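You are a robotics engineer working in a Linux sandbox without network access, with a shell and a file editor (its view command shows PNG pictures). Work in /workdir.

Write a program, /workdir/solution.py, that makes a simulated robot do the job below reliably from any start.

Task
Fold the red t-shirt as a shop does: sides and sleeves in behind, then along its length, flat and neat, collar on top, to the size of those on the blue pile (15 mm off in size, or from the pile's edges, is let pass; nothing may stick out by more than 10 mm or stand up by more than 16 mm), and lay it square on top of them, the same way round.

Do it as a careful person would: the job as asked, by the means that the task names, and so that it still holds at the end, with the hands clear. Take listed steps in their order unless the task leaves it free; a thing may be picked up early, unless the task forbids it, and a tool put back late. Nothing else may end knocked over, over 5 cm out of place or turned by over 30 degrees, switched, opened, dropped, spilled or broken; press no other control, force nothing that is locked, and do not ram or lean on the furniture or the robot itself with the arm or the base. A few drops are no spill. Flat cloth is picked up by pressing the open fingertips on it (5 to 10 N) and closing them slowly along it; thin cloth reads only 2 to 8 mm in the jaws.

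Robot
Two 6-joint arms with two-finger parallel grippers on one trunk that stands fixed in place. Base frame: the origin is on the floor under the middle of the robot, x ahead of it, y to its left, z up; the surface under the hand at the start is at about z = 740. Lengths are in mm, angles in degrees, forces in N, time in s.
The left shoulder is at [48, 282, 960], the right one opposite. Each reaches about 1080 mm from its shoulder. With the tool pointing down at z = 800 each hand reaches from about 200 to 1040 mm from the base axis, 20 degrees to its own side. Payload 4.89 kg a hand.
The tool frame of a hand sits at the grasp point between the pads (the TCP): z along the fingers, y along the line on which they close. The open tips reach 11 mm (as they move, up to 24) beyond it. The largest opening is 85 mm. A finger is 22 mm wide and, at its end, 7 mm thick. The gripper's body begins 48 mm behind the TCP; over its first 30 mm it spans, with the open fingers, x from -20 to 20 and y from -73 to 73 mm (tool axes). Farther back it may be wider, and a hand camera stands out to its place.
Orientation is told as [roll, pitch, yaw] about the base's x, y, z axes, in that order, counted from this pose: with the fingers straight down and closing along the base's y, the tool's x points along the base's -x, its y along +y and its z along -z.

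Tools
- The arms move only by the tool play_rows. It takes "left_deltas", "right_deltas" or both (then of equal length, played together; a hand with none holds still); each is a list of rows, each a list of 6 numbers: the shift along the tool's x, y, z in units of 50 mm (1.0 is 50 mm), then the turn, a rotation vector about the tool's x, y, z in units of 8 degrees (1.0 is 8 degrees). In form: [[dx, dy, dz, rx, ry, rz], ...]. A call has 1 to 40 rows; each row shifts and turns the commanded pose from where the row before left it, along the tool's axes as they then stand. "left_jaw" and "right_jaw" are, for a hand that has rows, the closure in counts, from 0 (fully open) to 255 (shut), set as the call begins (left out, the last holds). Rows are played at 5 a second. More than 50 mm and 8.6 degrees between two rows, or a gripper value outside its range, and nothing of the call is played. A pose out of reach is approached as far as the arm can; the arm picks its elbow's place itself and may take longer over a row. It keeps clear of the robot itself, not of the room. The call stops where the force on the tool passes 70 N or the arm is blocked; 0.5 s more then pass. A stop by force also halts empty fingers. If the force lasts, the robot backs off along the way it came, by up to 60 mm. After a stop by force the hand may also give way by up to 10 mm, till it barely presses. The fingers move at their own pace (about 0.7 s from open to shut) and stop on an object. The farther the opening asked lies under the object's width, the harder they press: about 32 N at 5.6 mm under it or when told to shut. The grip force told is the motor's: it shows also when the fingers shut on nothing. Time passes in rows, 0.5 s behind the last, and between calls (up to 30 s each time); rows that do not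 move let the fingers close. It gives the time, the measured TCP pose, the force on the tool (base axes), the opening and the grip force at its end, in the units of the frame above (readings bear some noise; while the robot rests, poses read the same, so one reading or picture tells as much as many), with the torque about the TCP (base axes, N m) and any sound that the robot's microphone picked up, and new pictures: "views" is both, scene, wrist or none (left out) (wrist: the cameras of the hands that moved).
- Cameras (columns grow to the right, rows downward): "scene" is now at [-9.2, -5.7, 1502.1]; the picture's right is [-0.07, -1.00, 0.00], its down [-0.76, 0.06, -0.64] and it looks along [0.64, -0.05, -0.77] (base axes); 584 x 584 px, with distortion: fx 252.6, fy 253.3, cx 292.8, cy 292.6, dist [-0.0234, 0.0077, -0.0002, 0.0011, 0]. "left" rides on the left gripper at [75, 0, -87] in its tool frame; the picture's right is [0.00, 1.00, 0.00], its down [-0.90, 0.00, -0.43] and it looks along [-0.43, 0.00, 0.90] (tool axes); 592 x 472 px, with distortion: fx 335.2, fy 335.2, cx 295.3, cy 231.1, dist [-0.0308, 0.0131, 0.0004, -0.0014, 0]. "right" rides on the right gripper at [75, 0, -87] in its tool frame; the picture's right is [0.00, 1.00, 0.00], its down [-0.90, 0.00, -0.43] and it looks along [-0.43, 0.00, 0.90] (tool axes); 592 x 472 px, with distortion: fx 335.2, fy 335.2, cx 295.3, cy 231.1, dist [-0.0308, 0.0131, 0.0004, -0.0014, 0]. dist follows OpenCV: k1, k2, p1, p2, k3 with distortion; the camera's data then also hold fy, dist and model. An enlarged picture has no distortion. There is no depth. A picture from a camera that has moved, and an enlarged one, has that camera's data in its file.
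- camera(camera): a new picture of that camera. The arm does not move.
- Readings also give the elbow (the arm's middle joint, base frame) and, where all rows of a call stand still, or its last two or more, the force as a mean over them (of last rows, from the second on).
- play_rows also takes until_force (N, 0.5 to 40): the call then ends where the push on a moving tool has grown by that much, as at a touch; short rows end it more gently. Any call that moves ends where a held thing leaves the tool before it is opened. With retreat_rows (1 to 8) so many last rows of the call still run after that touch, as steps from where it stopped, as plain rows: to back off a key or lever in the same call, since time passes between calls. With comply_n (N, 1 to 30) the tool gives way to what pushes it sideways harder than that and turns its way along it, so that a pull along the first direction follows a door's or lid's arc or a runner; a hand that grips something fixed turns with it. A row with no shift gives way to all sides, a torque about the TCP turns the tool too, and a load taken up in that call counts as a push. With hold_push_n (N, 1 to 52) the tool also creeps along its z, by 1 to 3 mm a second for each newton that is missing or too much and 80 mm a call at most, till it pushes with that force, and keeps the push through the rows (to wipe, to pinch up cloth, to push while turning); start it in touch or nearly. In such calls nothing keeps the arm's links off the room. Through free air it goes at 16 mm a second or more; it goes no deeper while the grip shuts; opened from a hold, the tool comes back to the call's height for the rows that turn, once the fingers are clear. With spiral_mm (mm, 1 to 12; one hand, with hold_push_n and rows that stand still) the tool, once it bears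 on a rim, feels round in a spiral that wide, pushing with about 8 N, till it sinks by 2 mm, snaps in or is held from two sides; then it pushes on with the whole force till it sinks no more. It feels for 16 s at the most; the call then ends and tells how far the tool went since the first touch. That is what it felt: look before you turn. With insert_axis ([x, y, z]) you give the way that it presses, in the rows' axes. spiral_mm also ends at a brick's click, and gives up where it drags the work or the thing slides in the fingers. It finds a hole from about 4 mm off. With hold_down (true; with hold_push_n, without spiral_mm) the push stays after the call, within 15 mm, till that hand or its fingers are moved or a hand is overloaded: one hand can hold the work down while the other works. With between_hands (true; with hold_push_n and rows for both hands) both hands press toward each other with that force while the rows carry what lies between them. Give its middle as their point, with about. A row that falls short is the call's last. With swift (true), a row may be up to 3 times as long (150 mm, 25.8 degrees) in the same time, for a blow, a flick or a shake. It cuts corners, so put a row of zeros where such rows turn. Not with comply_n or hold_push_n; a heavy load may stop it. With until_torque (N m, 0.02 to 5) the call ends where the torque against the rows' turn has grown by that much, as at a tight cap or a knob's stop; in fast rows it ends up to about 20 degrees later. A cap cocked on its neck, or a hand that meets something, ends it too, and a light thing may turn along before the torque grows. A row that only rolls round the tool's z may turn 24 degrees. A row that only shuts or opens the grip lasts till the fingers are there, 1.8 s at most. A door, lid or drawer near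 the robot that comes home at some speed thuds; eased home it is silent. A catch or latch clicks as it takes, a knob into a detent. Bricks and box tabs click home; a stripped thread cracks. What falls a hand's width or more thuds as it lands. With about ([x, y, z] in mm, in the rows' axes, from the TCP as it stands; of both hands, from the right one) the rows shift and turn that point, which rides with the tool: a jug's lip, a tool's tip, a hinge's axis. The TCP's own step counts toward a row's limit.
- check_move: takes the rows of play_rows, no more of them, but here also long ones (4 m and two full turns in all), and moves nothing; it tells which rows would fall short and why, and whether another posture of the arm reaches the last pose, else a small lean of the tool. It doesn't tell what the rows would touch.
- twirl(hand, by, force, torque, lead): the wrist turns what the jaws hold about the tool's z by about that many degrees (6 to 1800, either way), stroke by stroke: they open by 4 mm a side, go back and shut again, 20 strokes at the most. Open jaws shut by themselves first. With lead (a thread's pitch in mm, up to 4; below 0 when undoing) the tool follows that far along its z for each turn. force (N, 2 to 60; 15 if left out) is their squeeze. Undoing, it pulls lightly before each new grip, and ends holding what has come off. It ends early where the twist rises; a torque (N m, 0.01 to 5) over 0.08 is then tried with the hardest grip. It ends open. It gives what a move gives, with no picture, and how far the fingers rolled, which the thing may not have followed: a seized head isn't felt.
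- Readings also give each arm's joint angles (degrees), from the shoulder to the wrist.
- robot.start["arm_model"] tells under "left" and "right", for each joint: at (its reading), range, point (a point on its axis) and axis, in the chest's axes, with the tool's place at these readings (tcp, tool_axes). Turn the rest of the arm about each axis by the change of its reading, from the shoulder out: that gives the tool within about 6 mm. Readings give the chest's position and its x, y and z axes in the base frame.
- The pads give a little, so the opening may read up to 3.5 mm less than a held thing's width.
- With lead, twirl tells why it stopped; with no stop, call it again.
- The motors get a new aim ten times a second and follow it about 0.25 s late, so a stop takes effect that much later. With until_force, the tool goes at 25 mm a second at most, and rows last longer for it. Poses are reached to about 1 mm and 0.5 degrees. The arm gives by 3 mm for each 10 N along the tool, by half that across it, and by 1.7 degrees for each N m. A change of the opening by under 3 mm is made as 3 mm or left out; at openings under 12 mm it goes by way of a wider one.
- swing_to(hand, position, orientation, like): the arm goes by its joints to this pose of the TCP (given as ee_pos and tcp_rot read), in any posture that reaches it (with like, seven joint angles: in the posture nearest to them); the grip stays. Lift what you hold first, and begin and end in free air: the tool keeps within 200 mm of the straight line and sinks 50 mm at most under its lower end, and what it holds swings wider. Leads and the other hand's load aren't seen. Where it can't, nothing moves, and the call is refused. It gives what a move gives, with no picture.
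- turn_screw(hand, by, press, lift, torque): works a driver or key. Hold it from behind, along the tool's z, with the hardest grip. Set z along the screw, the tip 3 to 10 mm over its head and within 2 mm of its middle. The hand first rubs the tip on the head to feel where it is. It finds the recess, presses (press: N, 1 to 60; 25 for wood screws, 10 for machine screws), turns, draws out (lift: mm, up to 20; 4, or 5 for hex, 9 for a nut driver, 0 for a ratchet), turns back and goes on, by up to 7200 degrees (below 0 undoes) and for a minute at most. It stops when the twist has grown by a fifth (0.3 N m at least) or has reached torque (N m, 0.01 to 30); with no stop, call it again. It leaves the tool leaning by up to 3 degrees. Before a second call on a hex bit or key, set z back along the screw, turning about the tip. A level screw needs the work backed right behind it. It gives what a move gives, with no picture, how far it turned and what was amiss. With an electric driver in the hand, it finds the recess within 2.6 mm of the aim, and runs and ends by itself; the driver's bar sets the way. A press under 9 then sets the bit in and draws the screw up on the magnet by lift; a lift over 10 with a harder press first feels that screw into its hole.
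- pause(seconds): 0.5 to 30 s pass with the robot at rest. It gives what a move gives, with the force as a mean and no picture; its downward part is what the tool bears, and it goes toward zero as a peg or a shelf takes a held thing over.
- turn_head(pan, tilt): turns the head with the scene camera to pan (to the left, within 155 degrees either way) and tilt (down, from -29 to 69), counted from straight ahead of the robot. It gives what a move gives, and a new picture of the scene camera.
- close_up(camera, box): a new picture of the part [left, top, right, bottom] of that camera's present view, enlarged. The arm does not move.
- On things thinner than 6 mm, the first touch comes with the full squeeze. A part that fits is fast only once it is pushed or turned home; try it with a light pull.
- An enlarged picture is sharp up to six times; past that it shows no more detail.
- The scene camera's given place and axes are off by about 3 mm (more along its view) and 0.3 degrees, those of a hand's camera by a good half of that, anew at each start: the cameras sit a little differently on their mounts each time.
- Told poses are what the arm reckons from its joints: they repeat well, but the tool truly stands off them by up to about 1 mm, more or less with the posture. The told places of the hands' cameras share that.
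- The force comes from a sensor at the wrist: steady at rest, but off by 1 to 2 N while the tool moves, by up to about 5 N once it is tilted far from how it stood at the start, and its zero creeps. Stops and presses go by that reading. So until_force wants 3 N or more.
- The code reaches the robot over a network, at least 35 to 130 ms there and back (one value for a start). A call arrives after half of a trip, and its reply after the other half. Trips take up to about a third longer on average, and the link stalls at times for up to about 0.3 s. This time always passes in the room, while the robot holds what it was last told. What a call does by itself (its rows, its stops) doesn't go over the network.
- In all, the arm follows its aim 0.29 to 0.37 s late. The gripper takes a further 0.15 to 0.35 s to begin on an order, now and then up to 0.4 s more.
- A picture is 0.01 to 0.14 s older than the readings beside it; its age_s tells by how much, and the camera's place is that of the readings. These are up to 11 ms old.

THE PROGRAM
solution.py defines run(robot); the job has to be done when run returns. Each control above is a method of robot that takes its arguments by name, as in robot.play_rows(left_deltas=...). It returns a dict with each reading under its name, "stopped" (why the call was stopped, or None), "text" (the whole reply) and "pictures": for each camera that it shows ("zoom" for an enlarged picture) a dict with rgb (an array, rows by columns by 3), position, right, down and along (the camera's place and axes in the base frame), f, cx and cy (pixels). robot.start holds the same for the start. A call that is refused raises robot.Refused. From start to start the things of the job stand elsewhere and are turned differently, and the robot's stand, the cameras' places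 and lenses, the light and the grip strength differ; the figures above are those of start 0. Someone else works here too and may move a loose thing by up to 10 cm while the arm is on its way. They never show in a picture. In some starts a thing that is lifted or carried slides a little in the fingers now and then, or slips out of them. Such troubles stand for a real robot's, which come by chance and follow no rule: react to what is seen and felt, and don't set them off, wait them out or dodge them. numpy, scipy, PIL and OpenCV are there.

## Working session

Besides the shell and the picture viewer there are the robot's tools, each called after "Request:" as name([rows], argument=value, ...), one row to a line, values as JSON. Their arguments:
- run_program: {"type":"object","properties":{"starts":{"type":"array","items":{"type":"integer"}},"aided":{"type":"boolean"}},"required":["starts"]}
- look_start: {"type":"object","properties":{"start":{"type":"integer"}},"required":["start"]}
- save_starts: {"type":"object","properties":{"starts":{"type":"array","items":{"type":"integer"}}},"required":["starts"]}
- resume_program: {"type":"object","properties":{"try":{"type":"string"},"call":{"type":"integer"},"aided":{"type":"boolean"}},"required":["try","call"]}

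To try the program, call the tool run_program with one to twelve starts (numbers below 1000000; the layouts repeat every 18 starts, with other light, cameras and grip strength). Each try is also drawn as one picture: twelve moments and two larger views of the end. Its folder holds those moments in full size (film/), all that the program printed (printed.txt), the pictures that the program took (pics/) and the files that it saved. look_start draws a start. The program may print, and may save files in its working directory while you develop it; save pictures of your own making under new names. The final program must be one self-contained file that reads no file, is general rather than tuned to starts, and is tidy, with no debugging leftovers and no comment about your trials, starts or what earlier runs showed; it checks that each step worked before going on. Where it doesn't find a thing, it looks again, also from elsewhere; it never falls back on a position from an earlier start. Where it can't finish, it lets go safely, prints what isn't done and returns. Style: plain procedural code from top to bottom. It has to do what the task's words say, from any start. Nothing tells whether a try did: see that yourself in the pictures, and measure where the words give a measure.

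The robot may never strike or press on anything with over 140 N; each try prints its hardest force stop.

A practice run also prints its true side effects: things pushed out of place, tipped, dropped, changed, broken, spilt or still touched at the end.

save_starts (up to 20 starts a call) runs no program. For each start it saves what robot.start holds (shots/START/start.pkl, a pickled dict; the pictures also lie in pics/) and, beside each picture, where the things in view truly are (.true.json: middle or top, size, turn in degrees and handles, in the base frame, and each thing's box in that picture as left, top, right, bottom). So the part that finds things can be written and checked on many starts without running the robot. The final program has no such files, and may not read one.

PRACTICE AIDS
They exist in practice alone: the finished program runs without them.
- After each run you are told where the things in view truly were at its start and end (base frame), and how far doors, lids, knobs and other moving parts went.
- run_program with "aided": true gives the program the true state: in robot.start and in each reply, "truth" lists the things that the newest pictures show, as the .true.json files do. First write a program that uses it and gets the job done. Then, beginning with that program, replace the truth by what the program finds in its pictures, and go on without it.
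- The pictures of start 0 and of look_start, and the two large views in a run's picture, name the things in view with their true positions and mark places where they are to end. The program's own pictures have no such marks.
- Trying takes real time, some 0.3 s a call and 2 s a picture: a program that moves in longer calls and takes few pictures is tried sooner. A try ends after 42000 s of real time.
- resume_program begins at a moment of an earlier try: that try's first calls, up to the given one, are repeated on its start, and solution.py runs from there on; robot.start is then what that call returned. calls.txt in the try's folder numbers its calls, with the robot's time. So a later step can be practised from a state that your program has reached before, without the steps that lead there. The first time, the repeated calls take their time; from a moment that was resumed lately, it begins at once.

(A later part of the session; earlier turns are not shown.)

```bash
cd /workdir; cat dev/main.py
```

```text
"""Fold the red t-shirt as a shop does and lay it square on the blue pile.

Both hands pinch the shirt on its left fold line and lift it, so that the left side falls in
behind. They trail the right side onto the table and lay the body over it, which leaves a strip,
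face up, with both sides behind. They pinch the strip across its middle and lift it, so that the
halves hang back to back, and trail it onto the pile with the collar half on top.

Lengths are in mm and angles in degrees. A heading points from a shirt's hem to its collar.
"""
from collections import namedtuple

import cv2
import numpy as np
from scipy import ndimage
from scipy.spatial import cKDTree
from scipy.spatial.transform import Rotation
from scipy.stats import theilslopes

HANDS = ('left', 'right')
UP = np.array([0.0, 0.0, 1.0])
TABLE = 740.0
FINGER_TIP = 24.0                       # the shut tips lie this far beyond the TCP
HAND_CAMERA = np.array([75.0, 0.0, -87.0])
HAND_WIDTH = 120.0                      # hands closer together than this have to lean apart
CLEAR_ROWS = 250                        # rows of a hand's picture that its fingers leave free
EMPTY_JAWS = 1.5                        # a smaller opening holds no cloth
ALL_LAYERS = 4.9                        # a smaller opening has missed the side under the strip
WORK_HEADING = 65.0                     # the strip lies across the robot, in reach of both hands
WORK_SHIFT = np.array([-47.0, 72.0, 0])  # and this far from the shirt's middle, clear of the pile
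PILE_RIM = (7.0, 10.5, 3.0)             # what a pile's soft outline lacks in length, width and height
TOLERANCE = 15.0
ATTEMPTS = 3

TAPER = 0
ARC = ((-0.28, 0.8, 0), (0, 0.99, 0), (0.17, 0.85, 0), (0.57, 0.48, 17), (0.88, 0.16, 35), (1, 0.063, 35))
CREASE = None
HALF = 3
DRAG = 0
NARROW = 8
COLLAR = 9
INSET = 25
TOE_IN = 15
SPAN = 62
WIPE = False
FOLD_BACK = 13
LAST = -3

Box = namedtuple('Box', 'centre heading length width points height', defaults=[0])
reading = {}                            # the robot's latest reply


class Trouble(Exception):
    """A step did not work."""


# ---------------------------------------------------------------- geometry

def frame(heading):
    """The level unit vectors along a heading and to the left of it."""
    c, s = np.cos(np.radians(heading)), np.sin(np.radians(heading))
    return np.array([c, s, 0.0]), np.array([-s, c, 0.0])


def in_frame(points, origin, heading):
    """How far points lie along a heading and to the left of it, counted from origin."""
    along, left = frame(heading)
    return (points - origin) @ along, (points - origin) @ left


def tool_axes(roll, pitch, yaw):
    return Rotation.from_euler('xyz', [roll, pitch, yaw], degrees=True).as_matrix() @ np.diag([-1, 1, -1])


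def tip_pose(tip, yaw, *leans):
    """The pose that has the finger tips at tip. Each lean is (toward where, by what angle)."""
    axes = tool_axes(0, 0, yaw)
    for toward, angle in leans:
        axes = Rotation.from_rotvec(np.cross(UP, toward) * np.radians(angle)).as_matrix() @ axes
    return tip - FINGER_TIP * axes[:, 2], axes


def view_pose(spot, heading, height):
    """The pose in which the free part of a hand's picture looks straight down on spot."""
    axes = tip_pose(spot, heading, (frame(heading)[0], 8))[1]
    return spot + UP * height - axes @ HAND_CAMERA, axes


def in_line(middle, heading, gap, lean=0):
    """Poses of both hands on a lengthwise line, closing across it; the left is at the collar."""
    along, left = frame(heading)
    return [tip_pose(middle + side * along * gap / 2, heading, (left, lean)) for side in (1, -1)]


def abreast(middle, heading, gap, lean=0, toe_in=0):
    """Poses of both hands on a crosswise line, closing across it, with their cameras outward."""
    along, left = frame(heading)
    toe_in += np.degrees(np.arcsin(max(HAND_WIDTH - gap, 0) / 248))
    return [tip_pose(middle + side * left * gap / 2, heading - 90 * side, (side * left, toe_in), (-along, lean))
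            for side in (1, -1)]


# ---------------------------------------------------------------- seeing

def lens(picture):
    matrix = [[picture['f'], 0, picture['cx']], [0, picture.get('fy', picture['f']), picture['cy']], [0, 0, 1]]
    return np.array(matrix), np.array(picture.get('dist', np.zeros(5)), float)


def ground(picture, pixels, z):
    """The points at height z that these pixels show."""
    flat = cv2.undistortPoints(np.asarray(pixels, float).reshape(-1, 1, 2), *lens(picture))[:, 0]
    rays = picture['along'] + np.outer(flat[:, 0], picture['right']) + np.outer(flat[:, 1], picture['down'])
    return picture['position'] + rays * (z - picture['position'][2]) / np.minimum(rays[:, 2:], -1e-3)


def tint(rgb, colour):
    """How red or blue each pixel is, whatever its brightness."""
    red, green, blue = np.log(cv2.GaussianBlur(rgb.astype(np.float32), (0, 0), 1) + 8).transpose(2, 0, 1)
    if colour == 'red':
        return red + blue - 2 * green - 2 * np.maximum(blue - red - 0.2, 0)
    return (blue - red) * 0.6


def main_patch(mask, within):
    """The connected part of a mask that covers most of within, with its holes filled."""
    labels = ndimage.label(ndimage.binary_opening(mask, np.ones((3, 3))))[0]
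    return ndimage.binary_fill_holes(labels == 1 + np.bincount(labels[within], minlength=2)[1:].argmax())


def grown(mask, pixels):
    return cv2.dilate(mask.astype(np.uint8), np.ones((2 * pixels + 1,) * 2, np.uint8)) > 0


def outline(picture, colour, z, clear):
    """Points at height z on the edge of the largest red or blue patch in a picture's clear part."""
    index = tint(picture['rgb'], colour)
    if not clear.any():
        return np.zeros((0, 3))
    level = 0.17 if colour == 'red' else np.percentile(index[clear], [50, 98]) @ [0.3, 0.7]
    patch = main_patch(clear & (index > level), clear)
    for _ in range(2):
        around = clear & grown(patch, 14) & ~grown(patch, 4)
        if around.any():
            level = 0.45 * np.median(index[patch]) + 0.55 * np.median(index[around])
            patch = main_patch(clear & (index > level), patch)
    rim = patch & grown(~patch, 1) & ~grown(~clear, 3)
    return ground(picture, np.argwhere(rim)[:, ::-1], z) if rim.any() else np.zeros((0, 3))


def latest(*cameras):
    return [reading['pictures'][camera] for camera in cameras]


def hand_outline(pictures, colour, z):
    """The outline in these pictures from the hands, short of the fingers."""
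    parts = []
    for picture in pictures:
        clear = np.zeros(picture['rgb'].shape[:2], bool)
        clear[1:CLEAR_ROWS, 1:-1] = True
        parts.append(outline(picture, colour, z, clear))
    return np.vstack(parts)


def mirror_heading(points):
    """The heading, within a quarter turn of straight ahead, about which an outline is symmetric."""
    tree, errors = cKDTree(points), {}
    for heading in range(-60, 61, 2):
        left = frame(heading)[1]
        across = points @ left
        across -= (across.min() + across.max()) / 2
        errors[heading] = tree.query(points - 2 * np.outer(across, left))[0].mean()
    return min(errors, key=errors.get)


def fit_box(points, heading, straight):
    """Measure an outline whose sides run straight between these two fractions of its length."""
    if len(points) < 50:
        return None
    for _ in range(3):
        along, left = frame(heading)
        u, v = points @ along, points @ left
        near, far = np.percentile(u, 1), u.max()
        part = (u - near) / (far - near)
        band = (part > straight[0]) & (part < straight[1])
        if band.sum() < 20:
            return None
        low, high = np.percentile(v[band], [2, 98])
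        sides = [band & (v > high - (high - low) / 5), band & (v < low + (high - low) / 5)]
        if min(np.ptp(u[side]) for side in sides) < 30:
            return None
        slopes = [theilslopes(v[side][::2], u[side][::2])[0] for side in sides]
        edges = [np.median(v[side] - np.mean(slopes) * (u[side] - (near + far) / 2)) for side in sides]
        centre = along * (near + far) / 2 + left * np.mean(edges) + UP * TABLE
        heading += np.degrees(np.arctan(np.mean(slopes)))
    return Box(centre, heading, far - near, edges[0] - edges[1], points)


def scene_box(colour, near=None):
    """The red shirt or the blue pile in the latest scene picture, or None. near narrows the search."""
    picture = reading['pictures']['scene']
    size = picture['rgb'].shape[:2]
    z = TABLE + (2 if colour == 'red' else 25)
    x, y, _ = ground(picture, np.argwhere(np.ones(size))[:, ::-1], z).T
    clear = (x > 290) & (x < 1050) & (y > -600) & (y < 520)
    if near:
        clear &= np.hypot(x - near.centre[0], y - near.centre[1]) < near.length + 70
    points = outline(picture, colour, z, clear.reshape(size))
    if len(points) < 50:
        return None
    if colour == 'red':
        box = fit_box(points, mirror_heading(points), (0.05, 0.5))
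        return box if box and box.width > 220 and 1.15 < box.length / box.width < 1.6 else None
    box = fit_box(points, near.heading if near else 0, (0.15, 0.75))
    return box if box and 140 < box.width < 250 and 0.95 < box.length / box.width < 1.35 else None


def grain_at(picture, points):
    """The fine pattern that a picture shows at these points."""
    grey = picture['rgb'].mean(axis=2)
    grain = ndimage.gaussian_filter(grey, 1.4) - ndimage.gaussian_filter(grey, 6)
    rays = (points - picture['position']) @ np.transpose([picture['right'], picture['down'], picture['along']])
    pixels = cv2.projectPoints(rays.reshape(-1, 3), np.zeros(3), np.zeros(3), *lens(picture))[0][:, 0]
    return ndimage.map_coordinates(grain, pixels.T[::-1], order=1).reshape(points.shape[:-1])


def height_of(box, pictures):
    """The height at which the cloth on top of a box coincides in two pictures, or None."""
    grid = np.moveaxis(np.mgrid[-51:52:3, -51:52:3, 0:120], 0, -1)
    first, second = (grain_at(picture, box.centre + grid).reshape(-1, 120) for picture in pictures)
    match = (first * second).sum(axis=0) / (np.linalg.norm(first, axis=0) * np.linalg.norm(second, axis=0) + 1e-6)
    return match.argmax() if match.max() > 0.45 else None


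def same_size(box, other, slack):
    return bool(box) and abs(box.length - other.length) < slack and abs(box.width - other.width) < slack


def same_place(box, other, slack):
    """Whether no corner of the two boxes differs by more than about slack."""
    turn = np.radians(abs(box.heading - other.heading)) * box.length / 2
    return max(np.linalg.norm(box.centre - other.centre), turn) < slack


def lies_still(cloth):
    """Whether the hands' latest pictures show the cloth's edge where it was measured."""
    points = hand_outline(latest(*HANDS), 'red', cloth.points[0, 2])
    return len(points) > 50 and np.median(cKDTree(cloth.points).query(points)[0]) < 6


# ---------------------------------------------------------------- moving

def hand_pose(hand):
    return np.array(reading[hand + '_ee_pos']), tool_axes(*reading[hand + '_tcp_rot'])


def shifted(poses, shift):
    return [(place + shift, axes) for place, axes in poses]


def play(robot, rows, opening=None, **options):
    """Play a list of rows for each hand, with the jaws set to an opening if one is given."""
    for hand, deltas in zip(HANDS, rows):
        options[hand + '_deltas'] = deltas
        if opening is not None:
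            options[hand + '_jaw'] = round(255 * (1 - opening / 85))
    reading.update(robot.play_rows(**options))
    if reading['stopped'] and 'until_force' not in options:
        raise Trouble(f"a move was stopped ({reading['stopped']})")


def hold(robot, count, **options):
    play(robot, [[[0.0] * 6] * count] * 2, **options)


def move(robot, path, step=49, **options):
    """Move both hands through a list of pose pairs, in rows of step mm and 8 degrees at most."""
    poses, rows = [hand_pose(hand) for hand in HANDS], [[], []]
    for goals in path:
        shifts = [goal[0] - pose[0] for pose, goal in zip(poses, goals)]
        turns = [Rotation.from_matrix(pose[1].T @ goal[1]).as_rotvec() for pose, goal in zip(poses, goals)]
        count = int(max(np.linalg.norm(shifts, axis=1).max() / step, np.degrees(np.linalg.norm(turns, axis=1).max()) / 8)) + 1
        for deltas, pose, shift, turn in zip(rows, poses, shifts, turns):
            for row in range(count):
                axes = pose[1] @ Rotation.from_rotvec(turn * row / count).as_matrix()
                deltas.append((np.r_[axes.T @ shift / 50, np.degrees(turn) / 8] / count).tolist())
        poses = goals
    if 'views' in options:
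        rows = [deltas + [[0.0] * 6] * 2 for deltas in rows]    # the arms settle before a picture
    for first in range(0, len(rows[0]), 40):
        play(robot, [deltas[first:first + 40] for deltas in rows], **options)
        if reading['stopped']:
            return
    for hand, (place, _) in zip(HANDS, poses):
        if np.linalg.norm(hand_pose(hand)[0] - place) > 15:
            raise Trouble(f'the {hand} hand fell short of its goal')


def move_aside(robot):
    """Take both hands up and out of the head's view of the table."""
    apart = [(np.array([place[0], place[1] + side * 60, max(place[2], TABLE + 230)]), axes)
             for side, (place, axes) in zip((1, -1), map(hand_pose, HANDS))]
    move(robot, [apart, [tip_pose(np.array([640, side * 380, TABLE + 300]), 0) for side in (1, -1)]])


def holding(least=EMPTY_JAWS):
    return all(least < reading[hand + '_opening'] < 20 for hand in HANDS)


def carry(robot, path, step, **options):
    """Move the pinched cloth and make sure that both hands still have it."""
    move(robot, path, step, **options)
    if not holding():
        raise Trouble('the shirt slipped out of a hand')


def pinch(robot, cloth, poses, span, least):
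    """Pinch the cloth at poses on the table and lift it a little, unless it has moved or is missed."""
    move(robot, [shifted(poses, UP * 90), shifted(poses, UP * 45)], opening=span, views='wrist')
    if not lies_still(cloth):
        return False
    move(robot, [shifted(poses, UP * 4)])
    hold(robot, 4, hold_push_n=7)
    hold(robot, 2, opening=0, hold_push_n=7)
    if holding(least):
        move(robot, [shifted(poses, UP * 55)], 30, opening=0)
        if holding():
            return True
        move(robot, [shifted(poses, UP * 5)], 30)
    hold(robot, 1, opening=span)
    move(robot, [shifted(poses, UP * 90)])
    return False


def let_go(robot):
    """Set down whatever the hands hold, open them and take them clear."""
    try:
        poses = [hand_pose(hand) for hand in HANDS]
        if any(EMPTY_JAWS < reading[hand + '_opening'] < 15 for hand in HANDS):
            drop = min(place[2] for place, _ in poses) - TABLE - 50
            move(robot, [shifted(poses, -UP * max(drop, 0))], until_force=6)
        hold(robot, 2, opening=40)
        move(robot, [shifted(map(hand_pose, HANDS), UP * 100)])
    except (Trouble, robot.Refused) as trouble:
        print('The hands could not be taken clear:', trouble)


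# ---------------------------------------------------------------- the job

def find(robot, colour):
    """Find the red shirt or the blue pile roughly, if need be with the hands aside and the head turned."""
    reading.update(robot.camera(camera='scene'))
    box = scene_box(colour)
    for pan in (0, -25, 25):
        if box is None:
            move_aside(robot)
            reading.update(robot.turn_head(pan=pan, tilt=52))
            box = scene_box(colour)
    if box is None:
        raise Trouble(f'no {"spread red shirt" if colour == "red" else "blue pile"} is to be seen')
    return box


def measure_pile(robot):
    """Measure the pile from two places above it. Also returns how the head's camera saw it."""
    for _ in range(ATTEMPTS):
        rough, pictures = find(robot, 'blue'), []
        for side in (1, -1):
            spot = rough.centre + frame(rough.heading)[1] * side * 65
            move(robot, [[hand_pose('left'), view_pose(spot, rough.heading, 430)]], views='both')
            pictures += latest('right')
        seen, height = scene_box('blue', rough), height_of(rough, pictures)
        if height and seen and same_place(seen, rough, 6):
            pile = fit_box(hand_outline(pictures, 'blue', TABLE + height - 6), rough.heading, (0.25, 0.8))
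            if same_size(pile, seen, 25):
                length, width, height = np.add([pile.length, pile.width, height], PILE_RIM)
                return pile._replace(length=length, width=width, height=height), seen
        move_aside(robot)
    raise Trouble('the pile could not be measured')


def measure_shirt(robot, rough, attempt):
    """Measure the spread shirt with a hand over each half, from another side at each attempt."""
    along, left = frame(rough.heading)
    middle = rough.centre + left * (45 - 40 * attempt) + UP * 165
    poses = [tip_pose(middle + along * (rough.length / 2 - 55) + left * 25, rough.heading, (-along, 10)),
             tip_pose(middle - along * (rough.length / 2 - 36) - left * 25, rough.heading)]
    move(robot, [[poses[0], hand_pose('right')], poses], opening=34, views='wrist')
    return fit_box(hand_outline(latest(*HANDS), 'red', TABLE + 3), rough.heading, (0.02, 0.5))


def pick_up_shirt(robot, rough, half):
    """Pinch the shirt at shoulder and hem, half to the left of its middle. Returns it and both places."""
    for attempt in range(ATTEMPTS):
        shirt = measure_shirt(robot, rough, attempt)
        if same_size(shirt, rough, 22) and same_place(shirt, rough, 30):
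            along, left = frame(shirt.heading)
            u, v = in_frame(shirt.points, shirt.centre, shirt.heading)
            shoulder, hem = u[abs(v - half) < 4].max(initial=0) - 20, 17 - shirt.length / 2
            grip = shirt.centre + along * (shoulder + hem) / 2 + left * half
            if shoulder > 0 and pinch(robot, shirt, in_line(grip, shirt.heading - TAPER, shoulder - hem), 34, EMPTY_JAWS):
                return shirt, shoulder, hem
        move_aside(robot)
        rough = find(robot, 'red')
    raise Trouble('the shirt could not be picked up')


def fold_sides(robot, rough, width):
    """Fold both sides and sleeves in behind. Returns where the strip of this width should now lie."""
    half = width / 2 + HALF
    shirt, shoulder, hem = pick_up_shirt(robot, rough, half)
    gap = shoulder - hem + 3
    along, left = frame(shirt.heading)
    grip = shirt.centre + along * (shoulder + hem) / 2 + left * half
    hang = half + abs(in_frame(shirt.points, shirt.centre, shirt.heading)[1]).max() - 3

    # Lift till the left side hangs behind the body, and turn to the work place.
    along, left = frame(WORK_HEADING)
    spot = shirt.centre + WORK_SHIFT
    base = spot + along * (shoulder + hem) / 2 - left * half
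    start = base + left * 210
    carry(robot, [in_line(grip + (start - grip) * part + UP * hang * rise, shirt.heading + (WORK_HEADING - shirt.heading) * part, gap)
                  for part, rise in ((0.1, 0.37), (0.25, 0.57), (0.45, 0.75), (0.7, 0.91), (1, 1))], 45)

    # Trail the right sleeve and side flat onto the table and see where the side's edge lies.
    carry(robot, [in_line(base + left * across + UP * height, WORK_HEADING, gap)
                  for across, height in ((140, hang - 30), (-70, 95), (-110, 92))], 30, views='wrist')
    u, v = in_frame(hand_outline(latest('right'), 'red', TABLE + 3), base, WORK_HEADING)
    edge = v[(u > -gap / 2 - 5) & (v > -40)]
    if len(edge) < 10:
        raise Trouble("the shirt's right side did not come to lie on the table")
    fold = np.percentile(edge, 85) - (shirt.width / 2 - half) - FOLD_BACK - TAPER * 4.5

    # Swing the body over that side, round the fold, and lay it down with the left side under it.
    arc = ARC
    path = [in_line(base + left * (fold + across * width) + UP * height * width, WORK_HEADING - 2 * TAPER * (1 + across), gap, lean)
            for across, height, lean in arc]
    carry(robot, path, 27)
    hold(robot, 1, opening=20)
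    move(robot, [shifted(path[-1], left * 35 + UP * 50)])
    return Box(spot + left * (fold + 7), WORK_HEADING, shirt.length, width, None)


def measure_strip(robot, rough):
    """Measure the strip with a hand over each end, looking again where it isn't as expected."""
    for attempt in range(ATTEMPTS):
        along, left = frame(rough.heading)
        middle = rough.centre + UP * (170 + 30 * attempt) - left * 25 * attempt
        move(robot, [[tip_pose(middle + along * part * rough.length, rough.heading) for part in (0.35, -0.26)]], views='wrist')
        strip = fit_box(hand_outline(latest(*HANDS), 'red', TABLE + 6), rough.heading, (0.05, 0.8))
        if same_size(strip, rough, TOLERANCE + 5):
            return strip
        if strip:
            rough = rough._replace(centre=strip.centre, heading=strip.heading)
    raise Trouble('the sides did not fold in to the width of the pile')


def turning(strip):
    """Where the hands pass between standing in line over the strip and standing abreast."""
    along, left = frame(strip.heading)
    return [tip_pose(strip.centre + side * (along + left) * 90 + UP * 150, strip.heading - 90 * side) for side in (1, -1)]


def crease(robot, strip):
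    """Press both folds flat, spot by spot."""
    along, left = frame(strip.heading)
    spots, depth = CREASE
    for side in (1, -1):
        edge = strip.centre + along * strip.length / 2 + left * side * (strip.width / 2 - 4)
        poses = [[tip_pose(edge - along * (spot + behind), strip.heading - 90) for behind in (0, 170)] for spot in spots[::side]]
        move(robot, [shifted(poses[0], UP * 60)], opening=33)
        for pose in poses:
            move(robot, [shifted(pose, UP * 30), shifted(pose, UP * 8), shifted(pose, UP * depth)], 25)
            try:
                move(robot, [shifted(pose, UP * 30)])
            except Trouble:
                pass
        move(robot, [shifted(poses[-1], UP * 60)])


def pick_up_strip(robot, rough, length):
    """Pinch the strip through all layers near both edges, this far from its collar. Returns middle, heading, gap."""
    for attempt in range(ATTEMPTS):
        strip = rough = measure_strip(robot, rough)
        along, left = frame(strip.heading)
        middle, gap = strip.centre + along * (strip.length / 2 - length), strip.width - 2 * INSET
        move(robot, [turning(strip)])
        if pinch(robot, strip, abreast(middle, strip.heading, gap), SPAN + 4 * attempt, ALL_LAYERS):
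            return middle, strip.heading, gap
        move(robot, [turning(strip)])
    raise Trouble('the strip could not be picked up with all its layers')


def follow_pile(robot, pile, seen):
    """The pile as it stands now, judged by how the head's camera sees it now and saw it before."""
    for _ in range(ATTEMPTS):
        reading.update(robot.camera(camera='scene'))
        now = scene_box('blue', seen)
        if same_size(now, seen, 14):
            if same_place(now, seen, 5):
                return pile
            return pile._replace(centre=pile.centre + now.centre - seen.centre, heading=pile.heading + now.heading - seen.heading)
        carry(robot, [shifted(map(hand_pose, HANDS), np.array([0, 90, 15]))], 35)
    raise Trouble('the pile is no longer to be seen')


def beyond(pile):
    """Where the fingers are when the halves hang just over the pile's collar end."""
    return pile.centre + frame(pile.heading)[0] * (pile.length / 2 + 22 + DRAG) + UP * (pile.height + pile.length + COLLAR - SPAN / 2)


def fold_onto_pile(robot, strip, pile, seen):
    """Fold the strip along its length and lay it on the pile. Returns the pile as it stands."""
    middle, heading, gap = pick_up_strip(robot, strip, max(pile.length, strip.length / 2) + COLLAR)

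    # Toed-in fingers keep the hanging halves from flaring. They come to the pile from its left.
    start, end = middle + UP * (pile.length + 11), beyond(pile) + frame(pile.heading)[1] * 190
    path = [abreast(start + (end - start) * part, heading + (pile.heading - heading) * part, gap, 25 * part, TOE_IN)
            for part in np.linspace(0, 1, 10)]
    carry(robot, path + [abreast(beyond(pile), pile.heading, gap, 25, TOE_IN)], 35)
    pile = follow_pile(robot, pile, seen)

    # Trail both halves onto the pile from its collar end, so that the collar half comes on top.
    along = frame(pile.heading)[0]
    near_edge = pile.centre - along * pile.length / 2 + UP * pile.height
    last = SPAN / 2 + LAST
    trail = ((pile.length + 11 + DRAG, pile.length - 14 - SPAN / 2, 25, 1), (pile.length - 39 + DRAG, pile.length - 39 - SPAN / 2, 25, 1),
             (pile.length * 0.42 + DRAG, pile.length * 0.4, 22, 0.7), (last + 12 + DRAG, 32, 20, 0.2), (last, 16, 20, 0))
    path = [abreast(near_edge + along * ahead + UP * height, pile.heading, gap, lean, TOE_IN * toe) for ahead, height, lean, toe in trail]
    carry(robot, [abreast(beyond(pile), pile.heading, gap, 25, TOE_IN)] + path, 25)
    hold(robot, 1, opening=26)
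    if WIPE:
        move(robot, [abreast(near_edge + along * a + UP * 25, pile.heading, gap, l) for a, l in ((last - 3, 20), (-15, 8))], 15)
    move(robot, [abreast(near_edge + along * (-15 if WIPE else last - 15) + UP * 65, pile.heading, gap, 8 if WIPE else 18),
                 abreast(near_edge + along * 60 + UP * 150, pile.heading, gap)], 45)
    return pile


def inspect(robot, pile):
    """Take the hands clear, look at the shirt from above and check its edges against the pile's."""
    left_hand, right_hand = map(hand_pose, HANDS)
    path = [shifted([left_hand], np.array([0, 130, 30])) + shifted([right_hand], UP * 60),
            shifted([left_hand], np.array([0, 330, 50])) + [view_pose(pile.centre, pile.heading, pile.height + 400)]]
    move(robot, path, views='wrist')
    u, v = in_frame(hand_outline(latest('right'), 'red', TABLE + pile.height + 18), pile.centre, pile.heading)
    if len(u) < 50:
        raise Trouble('the shirt is not to be seen on the pile')
    over = np.array([u.max(), -u.min(), v.max(), -v.min()]) - np.repeat([pile.length, pile.width], 2) / 2
    size = f'{np.ptp(u):.0f} x {np.ptp(v):.0f} mm on a pile of {pile.length:.0f} x {pile.width:.0f} mm'
    if max(abs(over).max(), abs(over[:2].sum()), abs(over[2:].sum())) > TOLERANCE:
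        raise Trouble(f'the shirt lies {size}, with an edge {abs(over).max():.0f} mm off')
    print(f'Done: the shirt lies folded, {size}, its edges within {abs(over).max():.0f} mm.')


def run(robot):
    reading.update(robot.start)
    try:
        shirt = find(robot, 'red')
        pile, seen = measure_pile(robot)
        strip = fold_sides(robot, shirt, pile.width - NARROW)
        if CREASE:
            crease(robot, measure_strip(robot, strip))
        pile = fold_onto_pile(robot, strip, pile, seen)
        inspect(robot, pile)
    except (Trouble, robot.Refused) as trouble:
        let_go(robot)
        print('Not done: the shirt does not lie folded square on the pile, as', trouble)
```

```bash
cd /workdir; cat dev/wrap.py; cat dev/v11.py; cat dev/prof.py
```

```text
# ---------------- dev layer
import json, sys, time
def log(*a):
    with open('log.txt', 'a') as f: print(*a, file=f)
class Proxy:
    def __init__(s, robot):
        s.robot, s.start, s.Refused, s.count, s.t0, s.tag = robot, robot.start, robot.Refused, {}, time.time(), None
    def __getattr__(s, name):
        def call(**k):
            r = getattr(s.robot, name)(**k)
            f = sys._getframe(1)
            while f.f_code.co_name in ('play', 'move', 'carry', 'hold'): f = f.f_back
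            tag = s.tag or f.f_code.co_name.replace('_', '')
            if r.get('pictures') and not s.tag:
                s.count[tag] = s.count.get(tag, 0) + 1; tag += str(s.count[tag])
            if type(s.robot).__name__ != 'Fake':
                for c, p in (r.get('pictures') or {}).items():
                    cv2.imwrite('my_%s_%s.png' % (tag, c), p['rgb'][..., ::-1])
                    json.dump({a: (b.tolist() if hasattr(b, 'tolist') else b) for a, b in p.items() if a != 'rgb'}, open('my_%s_%s.json' % (tag, c), 'w'))
                if r.get('pictures'):
                    for t in r.get('truth') or []:
                        if 'shirt' in t['name']: log('TRUTH', tag, json.dumps({a: b for a, b in t.items() if a != 'box'}))
            if 'left_ee_pos' in r:
                log('%-14s t=%.1f real=%.0f stop=%s' % (tag, r['time'], time.time() - s.t0, r.get('stopped')), ' | '.join(
                    '%s %s %s F%s o%.1f' % (h[0], r[h + '_ee_pos'], r[h + '_tcp_rot'], r[h + '_force'], r[h + '_opening']) for h in HANDS))
            else: log(tag, 'keys', sorted(r))
            return r
        return call
def brief(x):
    if isinstance(x, Box): return 'Box(%.1f %.1f h%.1f L%.1f W%.1f H%.1f)' % (*x.centre[:2], x.heading, x.length, x.width, x.height)
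    if isinstance(x, tuple): return ' '.join(map(brief, x))
    return str(np.round(x, 1)) if isinstance(x, (float, np.ndarray)) else str(x)
LASTOF = {}
def traced(name):
    f = globals()[name]
    def g(*a, **k):
        r = f(*a, **k); LASTOF[name] = r; log('RESULT', name, brief(r)); return r
    globals()[name] = g
for _n in ('scene_box', 'measure_pile', 'measure_shirt', 'pick_up_shirt', 'lies_still', 'pinch', 'fold_sides', 'measure_strip', 'pick_up_strip', 'follow_pile'): traced(_n)
_run = run
ARCS = dict(A=((-0.28,0.8,0),(0,0.92,0),(0.175,0.785,0),(0.58,0.436,17),(0.872,0.145,35),(1,0.064,35)), D=ARC)
S4 = ((45, 67, 125, 147), -2)
# crease, drag, toe
VAR = {124: (1,0,16), 125: (0,25,16), 126: (0,0,12), 127: (1,0,16), 128: (1,25,12), 129: (1,25,16), 130: (0,0,16), 131: (1,0,12),
       132: (0,25,12), 133: (0,0,16), 134: (1,25,16), 135: (0,25,16)}
_height_of = height_of
def height_of(box, pictures):
    z = _height_of(box, pictures); log('HEIGHT', z); return 38
def side_view(robot, pile, tag):
    A, B = frame(pile.heading); P = pile.centre + UP * pile.height
    R = tip_pose(P, pile.heading - 90, (B, 45))[1]
    robot.tag = tag
    move(robot, [[(P + B * 330 + UP * 150 - R @ HAND_CAMERA, R), view_pose(pile.centre - B * 80, pile.heading, pile.height + 400)]], views='wrist')
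    robot.tag = None
def pats(robot, pile):
    A, B = frame(pile.heading); P = pile.centre + UP * pile.height
    a, b = abreast(P + UP * 150, pile.heading, 136)
    move(robot, [[(a[0] + B * 150, a[1]), b], [a, b]], opening=50)
    for k, (at, gap) in enumerate(((35, 70), (15, 140), (-35, 140))):
        move(robot, [abreast(P + A * at + UP * h, pile.heading, gap, 0, 3) for h in (60, 8)])
        hold(robot, 2, hold_push_n=12)
        try: move(robot, [abreast(P + A * at + UP * 50, pile.heading, gap, 0, 3)])
        except Trouble: pass
        robot.tag = 'pat%d' % k
        move(robot, [abreast(P + A * at + UP * 100, pile.heading, 136)], views='both')
        robot.tag = None
    move(robot, [abreast(P + UP * 150, pile.heading, 136)])
    try: inspect(robot, pile)
    except Trouble: pass
    side_view(robot, pile, 'side2')
def run(robot):
    global ARC, CREASE, HALF, SPAN, INSET, TOE_IN, WIPE, NARROW, DRAG
    sid = IDS[tuple(robot.start['left_ee_pos'])]
    crease, DRAG, TOE_IN = VAR.get(sid, VAR[124]); ARC = ARCS['A']; HALF = 5; WIPE = True; SPAN = 58; INSET = 32
    CREASE = S4 if crease else None; NARROW = 7 if CREASE else 5
    log('variant', sid, str(VAR.get(sid)).replace(' ', '').replace("'", ''))
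    robot = Proxy(robot)
    _run(robot)
    try:
        if 'inspect' in robot.count:
            side_view(robot, LASTOF['follow_pile'], 'side'); pats(robot, LASTOF['follow_pile'])
    except Exception as e: log('dev', e)
from t3 import *
import re
def sides(u,v,at,w=8):
    k=abs(u-at)<w
    if k.sum()<4 or v[k].max()<50 or v[k].min()>-50: return np.nan,np.nan
    return np.median(v[k&(v>v[k].max()-6)]),-np.median(v[k&(v<v[k].min()+6)])
for run in sys.argv[1:]:
  for d in dirs(run):
    s=int(d.split('start')[1]); C,P,psi=tr(s); old=run=='005'
    var=[l for l in open(d+'/log.txt') if l.startswith('variant')]; var=var[0].split(' ',2)[2].strip() if var else ''
    try:
        pics(d,'strip' if old else 'measurestrip1'); st=fit_box(hand_outline(latest(*HANDS),'red',746),65,(.05,.8)); u,v=in_frame(st.points,st.centre,st.heading); u+=st.length/2
        a=[sum(sides(u,v,x)) for x in (20,70,230,290,345)]
        t=truth(d,'strip' if old else 'measurestrip1')
        pics(d,'top' if old else 'inspect1',['right']); u,v=in_frame(hand_outline(latest('right'),'red',799),P,psi)
        b=[sides(u,v,x) for x in (-75,-30,15,55)]
        t2=truth(d,'top' if old else 'inspect1')
        hem=lambda t:(np.linalg.norm(np.subtract(*t['own_corners'][:2]))+301)/2
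        print('%3d %-26s strip'%(s,var),' '.join('%3.0f'%x for x in a),'| packet',' '.join('%3.0f'%sum(x) for x in b),'| box %4.0f %3.0f %4.0f %3.0f W%3.0f'%(u.min(),u.max(),v.min(),v.max(),np.ptp(v)),
          '| hem %3.0f>%3.0f top %2.0f>%2.0f'%(hem(t),hem(t2),t['top_z']-740,t2['top_z']-781) if t and t2 else '')
    except FileNotFoundError: print(s,var,'incomplete')
```

```bash
cd /workdir/dev; python3 prof.py 011; for d in ../runs/011_*; do echo $d $(grep variant $d/log.txt) $(grep HEIGHT $d/log.txt); grep TRUTH $d/log.txt | python3 -c "
import sys,json
out=[]
for l in sys.stdin:
    _,tag,j=l.split(' ',2); t=json.loads(j)
    if 'red' in t['name'] and tag[:3] in('ins','sid','pat'): out.append('%s:%.0f'%(tag,t['top_z']-781))
print('   ',' '.join(out))"; done; tail -12 ../runs/011_start135/log.txt | cut -c1-260
```

```text
../runs/011_start124 variant 124 (1,0,16) HEIGHT 39
    inspect1:31 side:31 pat0:29 pat1:28 pat2:27 inspect2:27 side2:27
../runs/011_start125 variant 125 (0,25,16) HEIGHT 32
    inspect1:33 side:33 pat0:30 pat1:29 pat2:28 inspect2:28 side2:28
../runs/011_start126 variant 126 (0,0,12) HEIGHT 34
    inspect1:32 side:32 pat0:30 pat1:31 pat2:30 inspect2:30 side2:30
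../runs/011_start127 variant 127 (1,0,16) HEIGHT 37
    inspect1:34 side:34 pat0:31 pat1:30 pat2:29 inspect2:29 side2:29
../runs/011_start128 variant 128 (1,25,12) HEIGHT 41
    inspect1:31 side:31 pat0:30 pat1:30 pat2:28 inspect2:28 side2:28
../runs/011_start129 variant 129 (1,25,16) HEIGHT 36
    inspect1:34 side:34 pat0:33 pat1:32 pat2:29 inspect2:29 side2:29
../runs/011_start130 variant 130 (0,0,16) HEIGHT 34
    inspect1:31 side:31 pat0:31 pat1:31 pat2:28 inspect2:28 side2:28
../runs/011_start131 variant 131 (1,0,12) HEIGHT 40
    inspect1:33 side:33 pat0:32 pat1:33 pat2:30 inspect2:30 side2:30
../runs/011_start132 variant 132 (0,25,12) HEIGHT 36
    inspect1:34 side:34 pat0:34 pat1:30 pat2:29 inspect2:29 side2:29
../runs/011_start133 variant 133 (0,0,16) HEIGHT 34
    inspect1:33 side:33 pat0:32 pat1:32 pat2:29 inspect2:29 side2:29
../runs/011_start134 variant 134 (1,25,16) HEIGHT 34
    inspect1:32 side:32 pat0:32 pat1:32 pat2:28 inspect2:28 side2:28
../runs/011_start135 variant 135 (0,25,16) HEIGHT 37
    
foldontopile   t=54.9 real=1588 stop=None l [640.3, -297.6, 980.2] [25.9, -16.1, -105.3] F[0.2, -0.2, 0.6] o7.2 | r [625.1, -420.9, 981.9] [-26.2, -16.0, 90.2] F[-1.4, -0.6, -0.7] o7.2
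TRUTH followpile1 {"name": "red t-shirt", "centre": [646.0, -362.0, 891.0], "corners": [[620.0, -292.0, 795.0], [628.0, -451.0, 964.0], [708.0, -435.0, 811.0], [695.0, -282.0, 826.0]], "top_z": 987.0, "own_corners": [[624.0, -324.0, 794.0], [615.0, -387.0, 809
TRUTH followpile1 {"name": "folded blue t-shirt", "centre": [498.0, -340.0, 770.0], "size": [180.0, 199.0, 20.0], "yaw": -98.0, "tilt": 0, "foot_top_z": [760.0, 781.0]}
TRUTH followpile1 {"name": "folded blue t-shirt", "centre": [504.0, -335.0, 750.0], "size": [180.0, 199.0, 20.0], "yaw": -100.0, "tilt": 0, "foot_top_z": [740.0, 760.0]}
followpile1 keys ['pictures', 'stopped', 'taken', 'text', 'truth']
RESULT scene_box Box(499.7 -327.9 h-7.5 L200.3 W177.7 H0.0)
RESULT follow_pile Box(496.9 -340.9 h-7.6 L199.3 W179.9 H41.0)
foldontopile   t=58.8 real=1801 stop=None l [424.3, -273.4, 818.9] [20.2, -1.8, -98.5] F[0.8, 0.3, 1.1] o7.2 | r [410.0, -386.9, 821.4] [-19.9, -2.3, 83.2] F[-0.7, -1.2, 0.3] o7.2
foldontopile   t=60.3 real=1860 stop=None l [424.3, -273.5, 818.9] [20.2, -1.8, -98.5] F[0.2, 0.2, 1.1] o26.4 | r [410.1, -386.9, 821.3] [-19.9, -2.3, 83.2] F[-0.8, -1.5, 0.6] o26.0
foldontopile   t=61.3 real=1893 stop=None l [419.7, -273.1, 827.9] [20.2, -1.8, -98.0] F[0.3, 0.1, 0.3] o26.4 | r [408.2, -386.4, 824.4] [-19.9, -2.3, 83.2] F[-0.6, -1.8, 0.0] o26.0
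letgo          t=62.8 real=1941 stop=None l [419.8, -273.1, 827.9] [20.2, -1.8, -98.0] F[0.0, 0.0, 0.3] o40.4 | r [408.3, -386.4, 824.4] [-19.9, -2.3, 83.2] F[-0.5, -1.9, -0.1] o40.0
letgo          t=64.3 real=1982 stop=None l [420.4, -273.3, 928.4] [20.2, -1.8, -98.0] F[0.9, 0.0, 0.4] o40.4 | r [407.1, -386.2, 924.6] [-19.9, -2.3, 83.2] F[-0.4, -1.7, 0.1] o40.0Traceback (most recent call last):
  File "/workdir/dev/prof.py", line 1, in <module>
    from t3 import *
  File "/workdir/dev/t3.py", line 5, in <module>
    g={}; exec(open('dev/main.py').read(),g); globals().update({k:v for k,v in g.items() if k[0]!='_'})
               ~~~~^^^^^^^^^^^^^^^
FileNotFoundError: [Errno 2] No such file or directory: 'dev/main.py'
```

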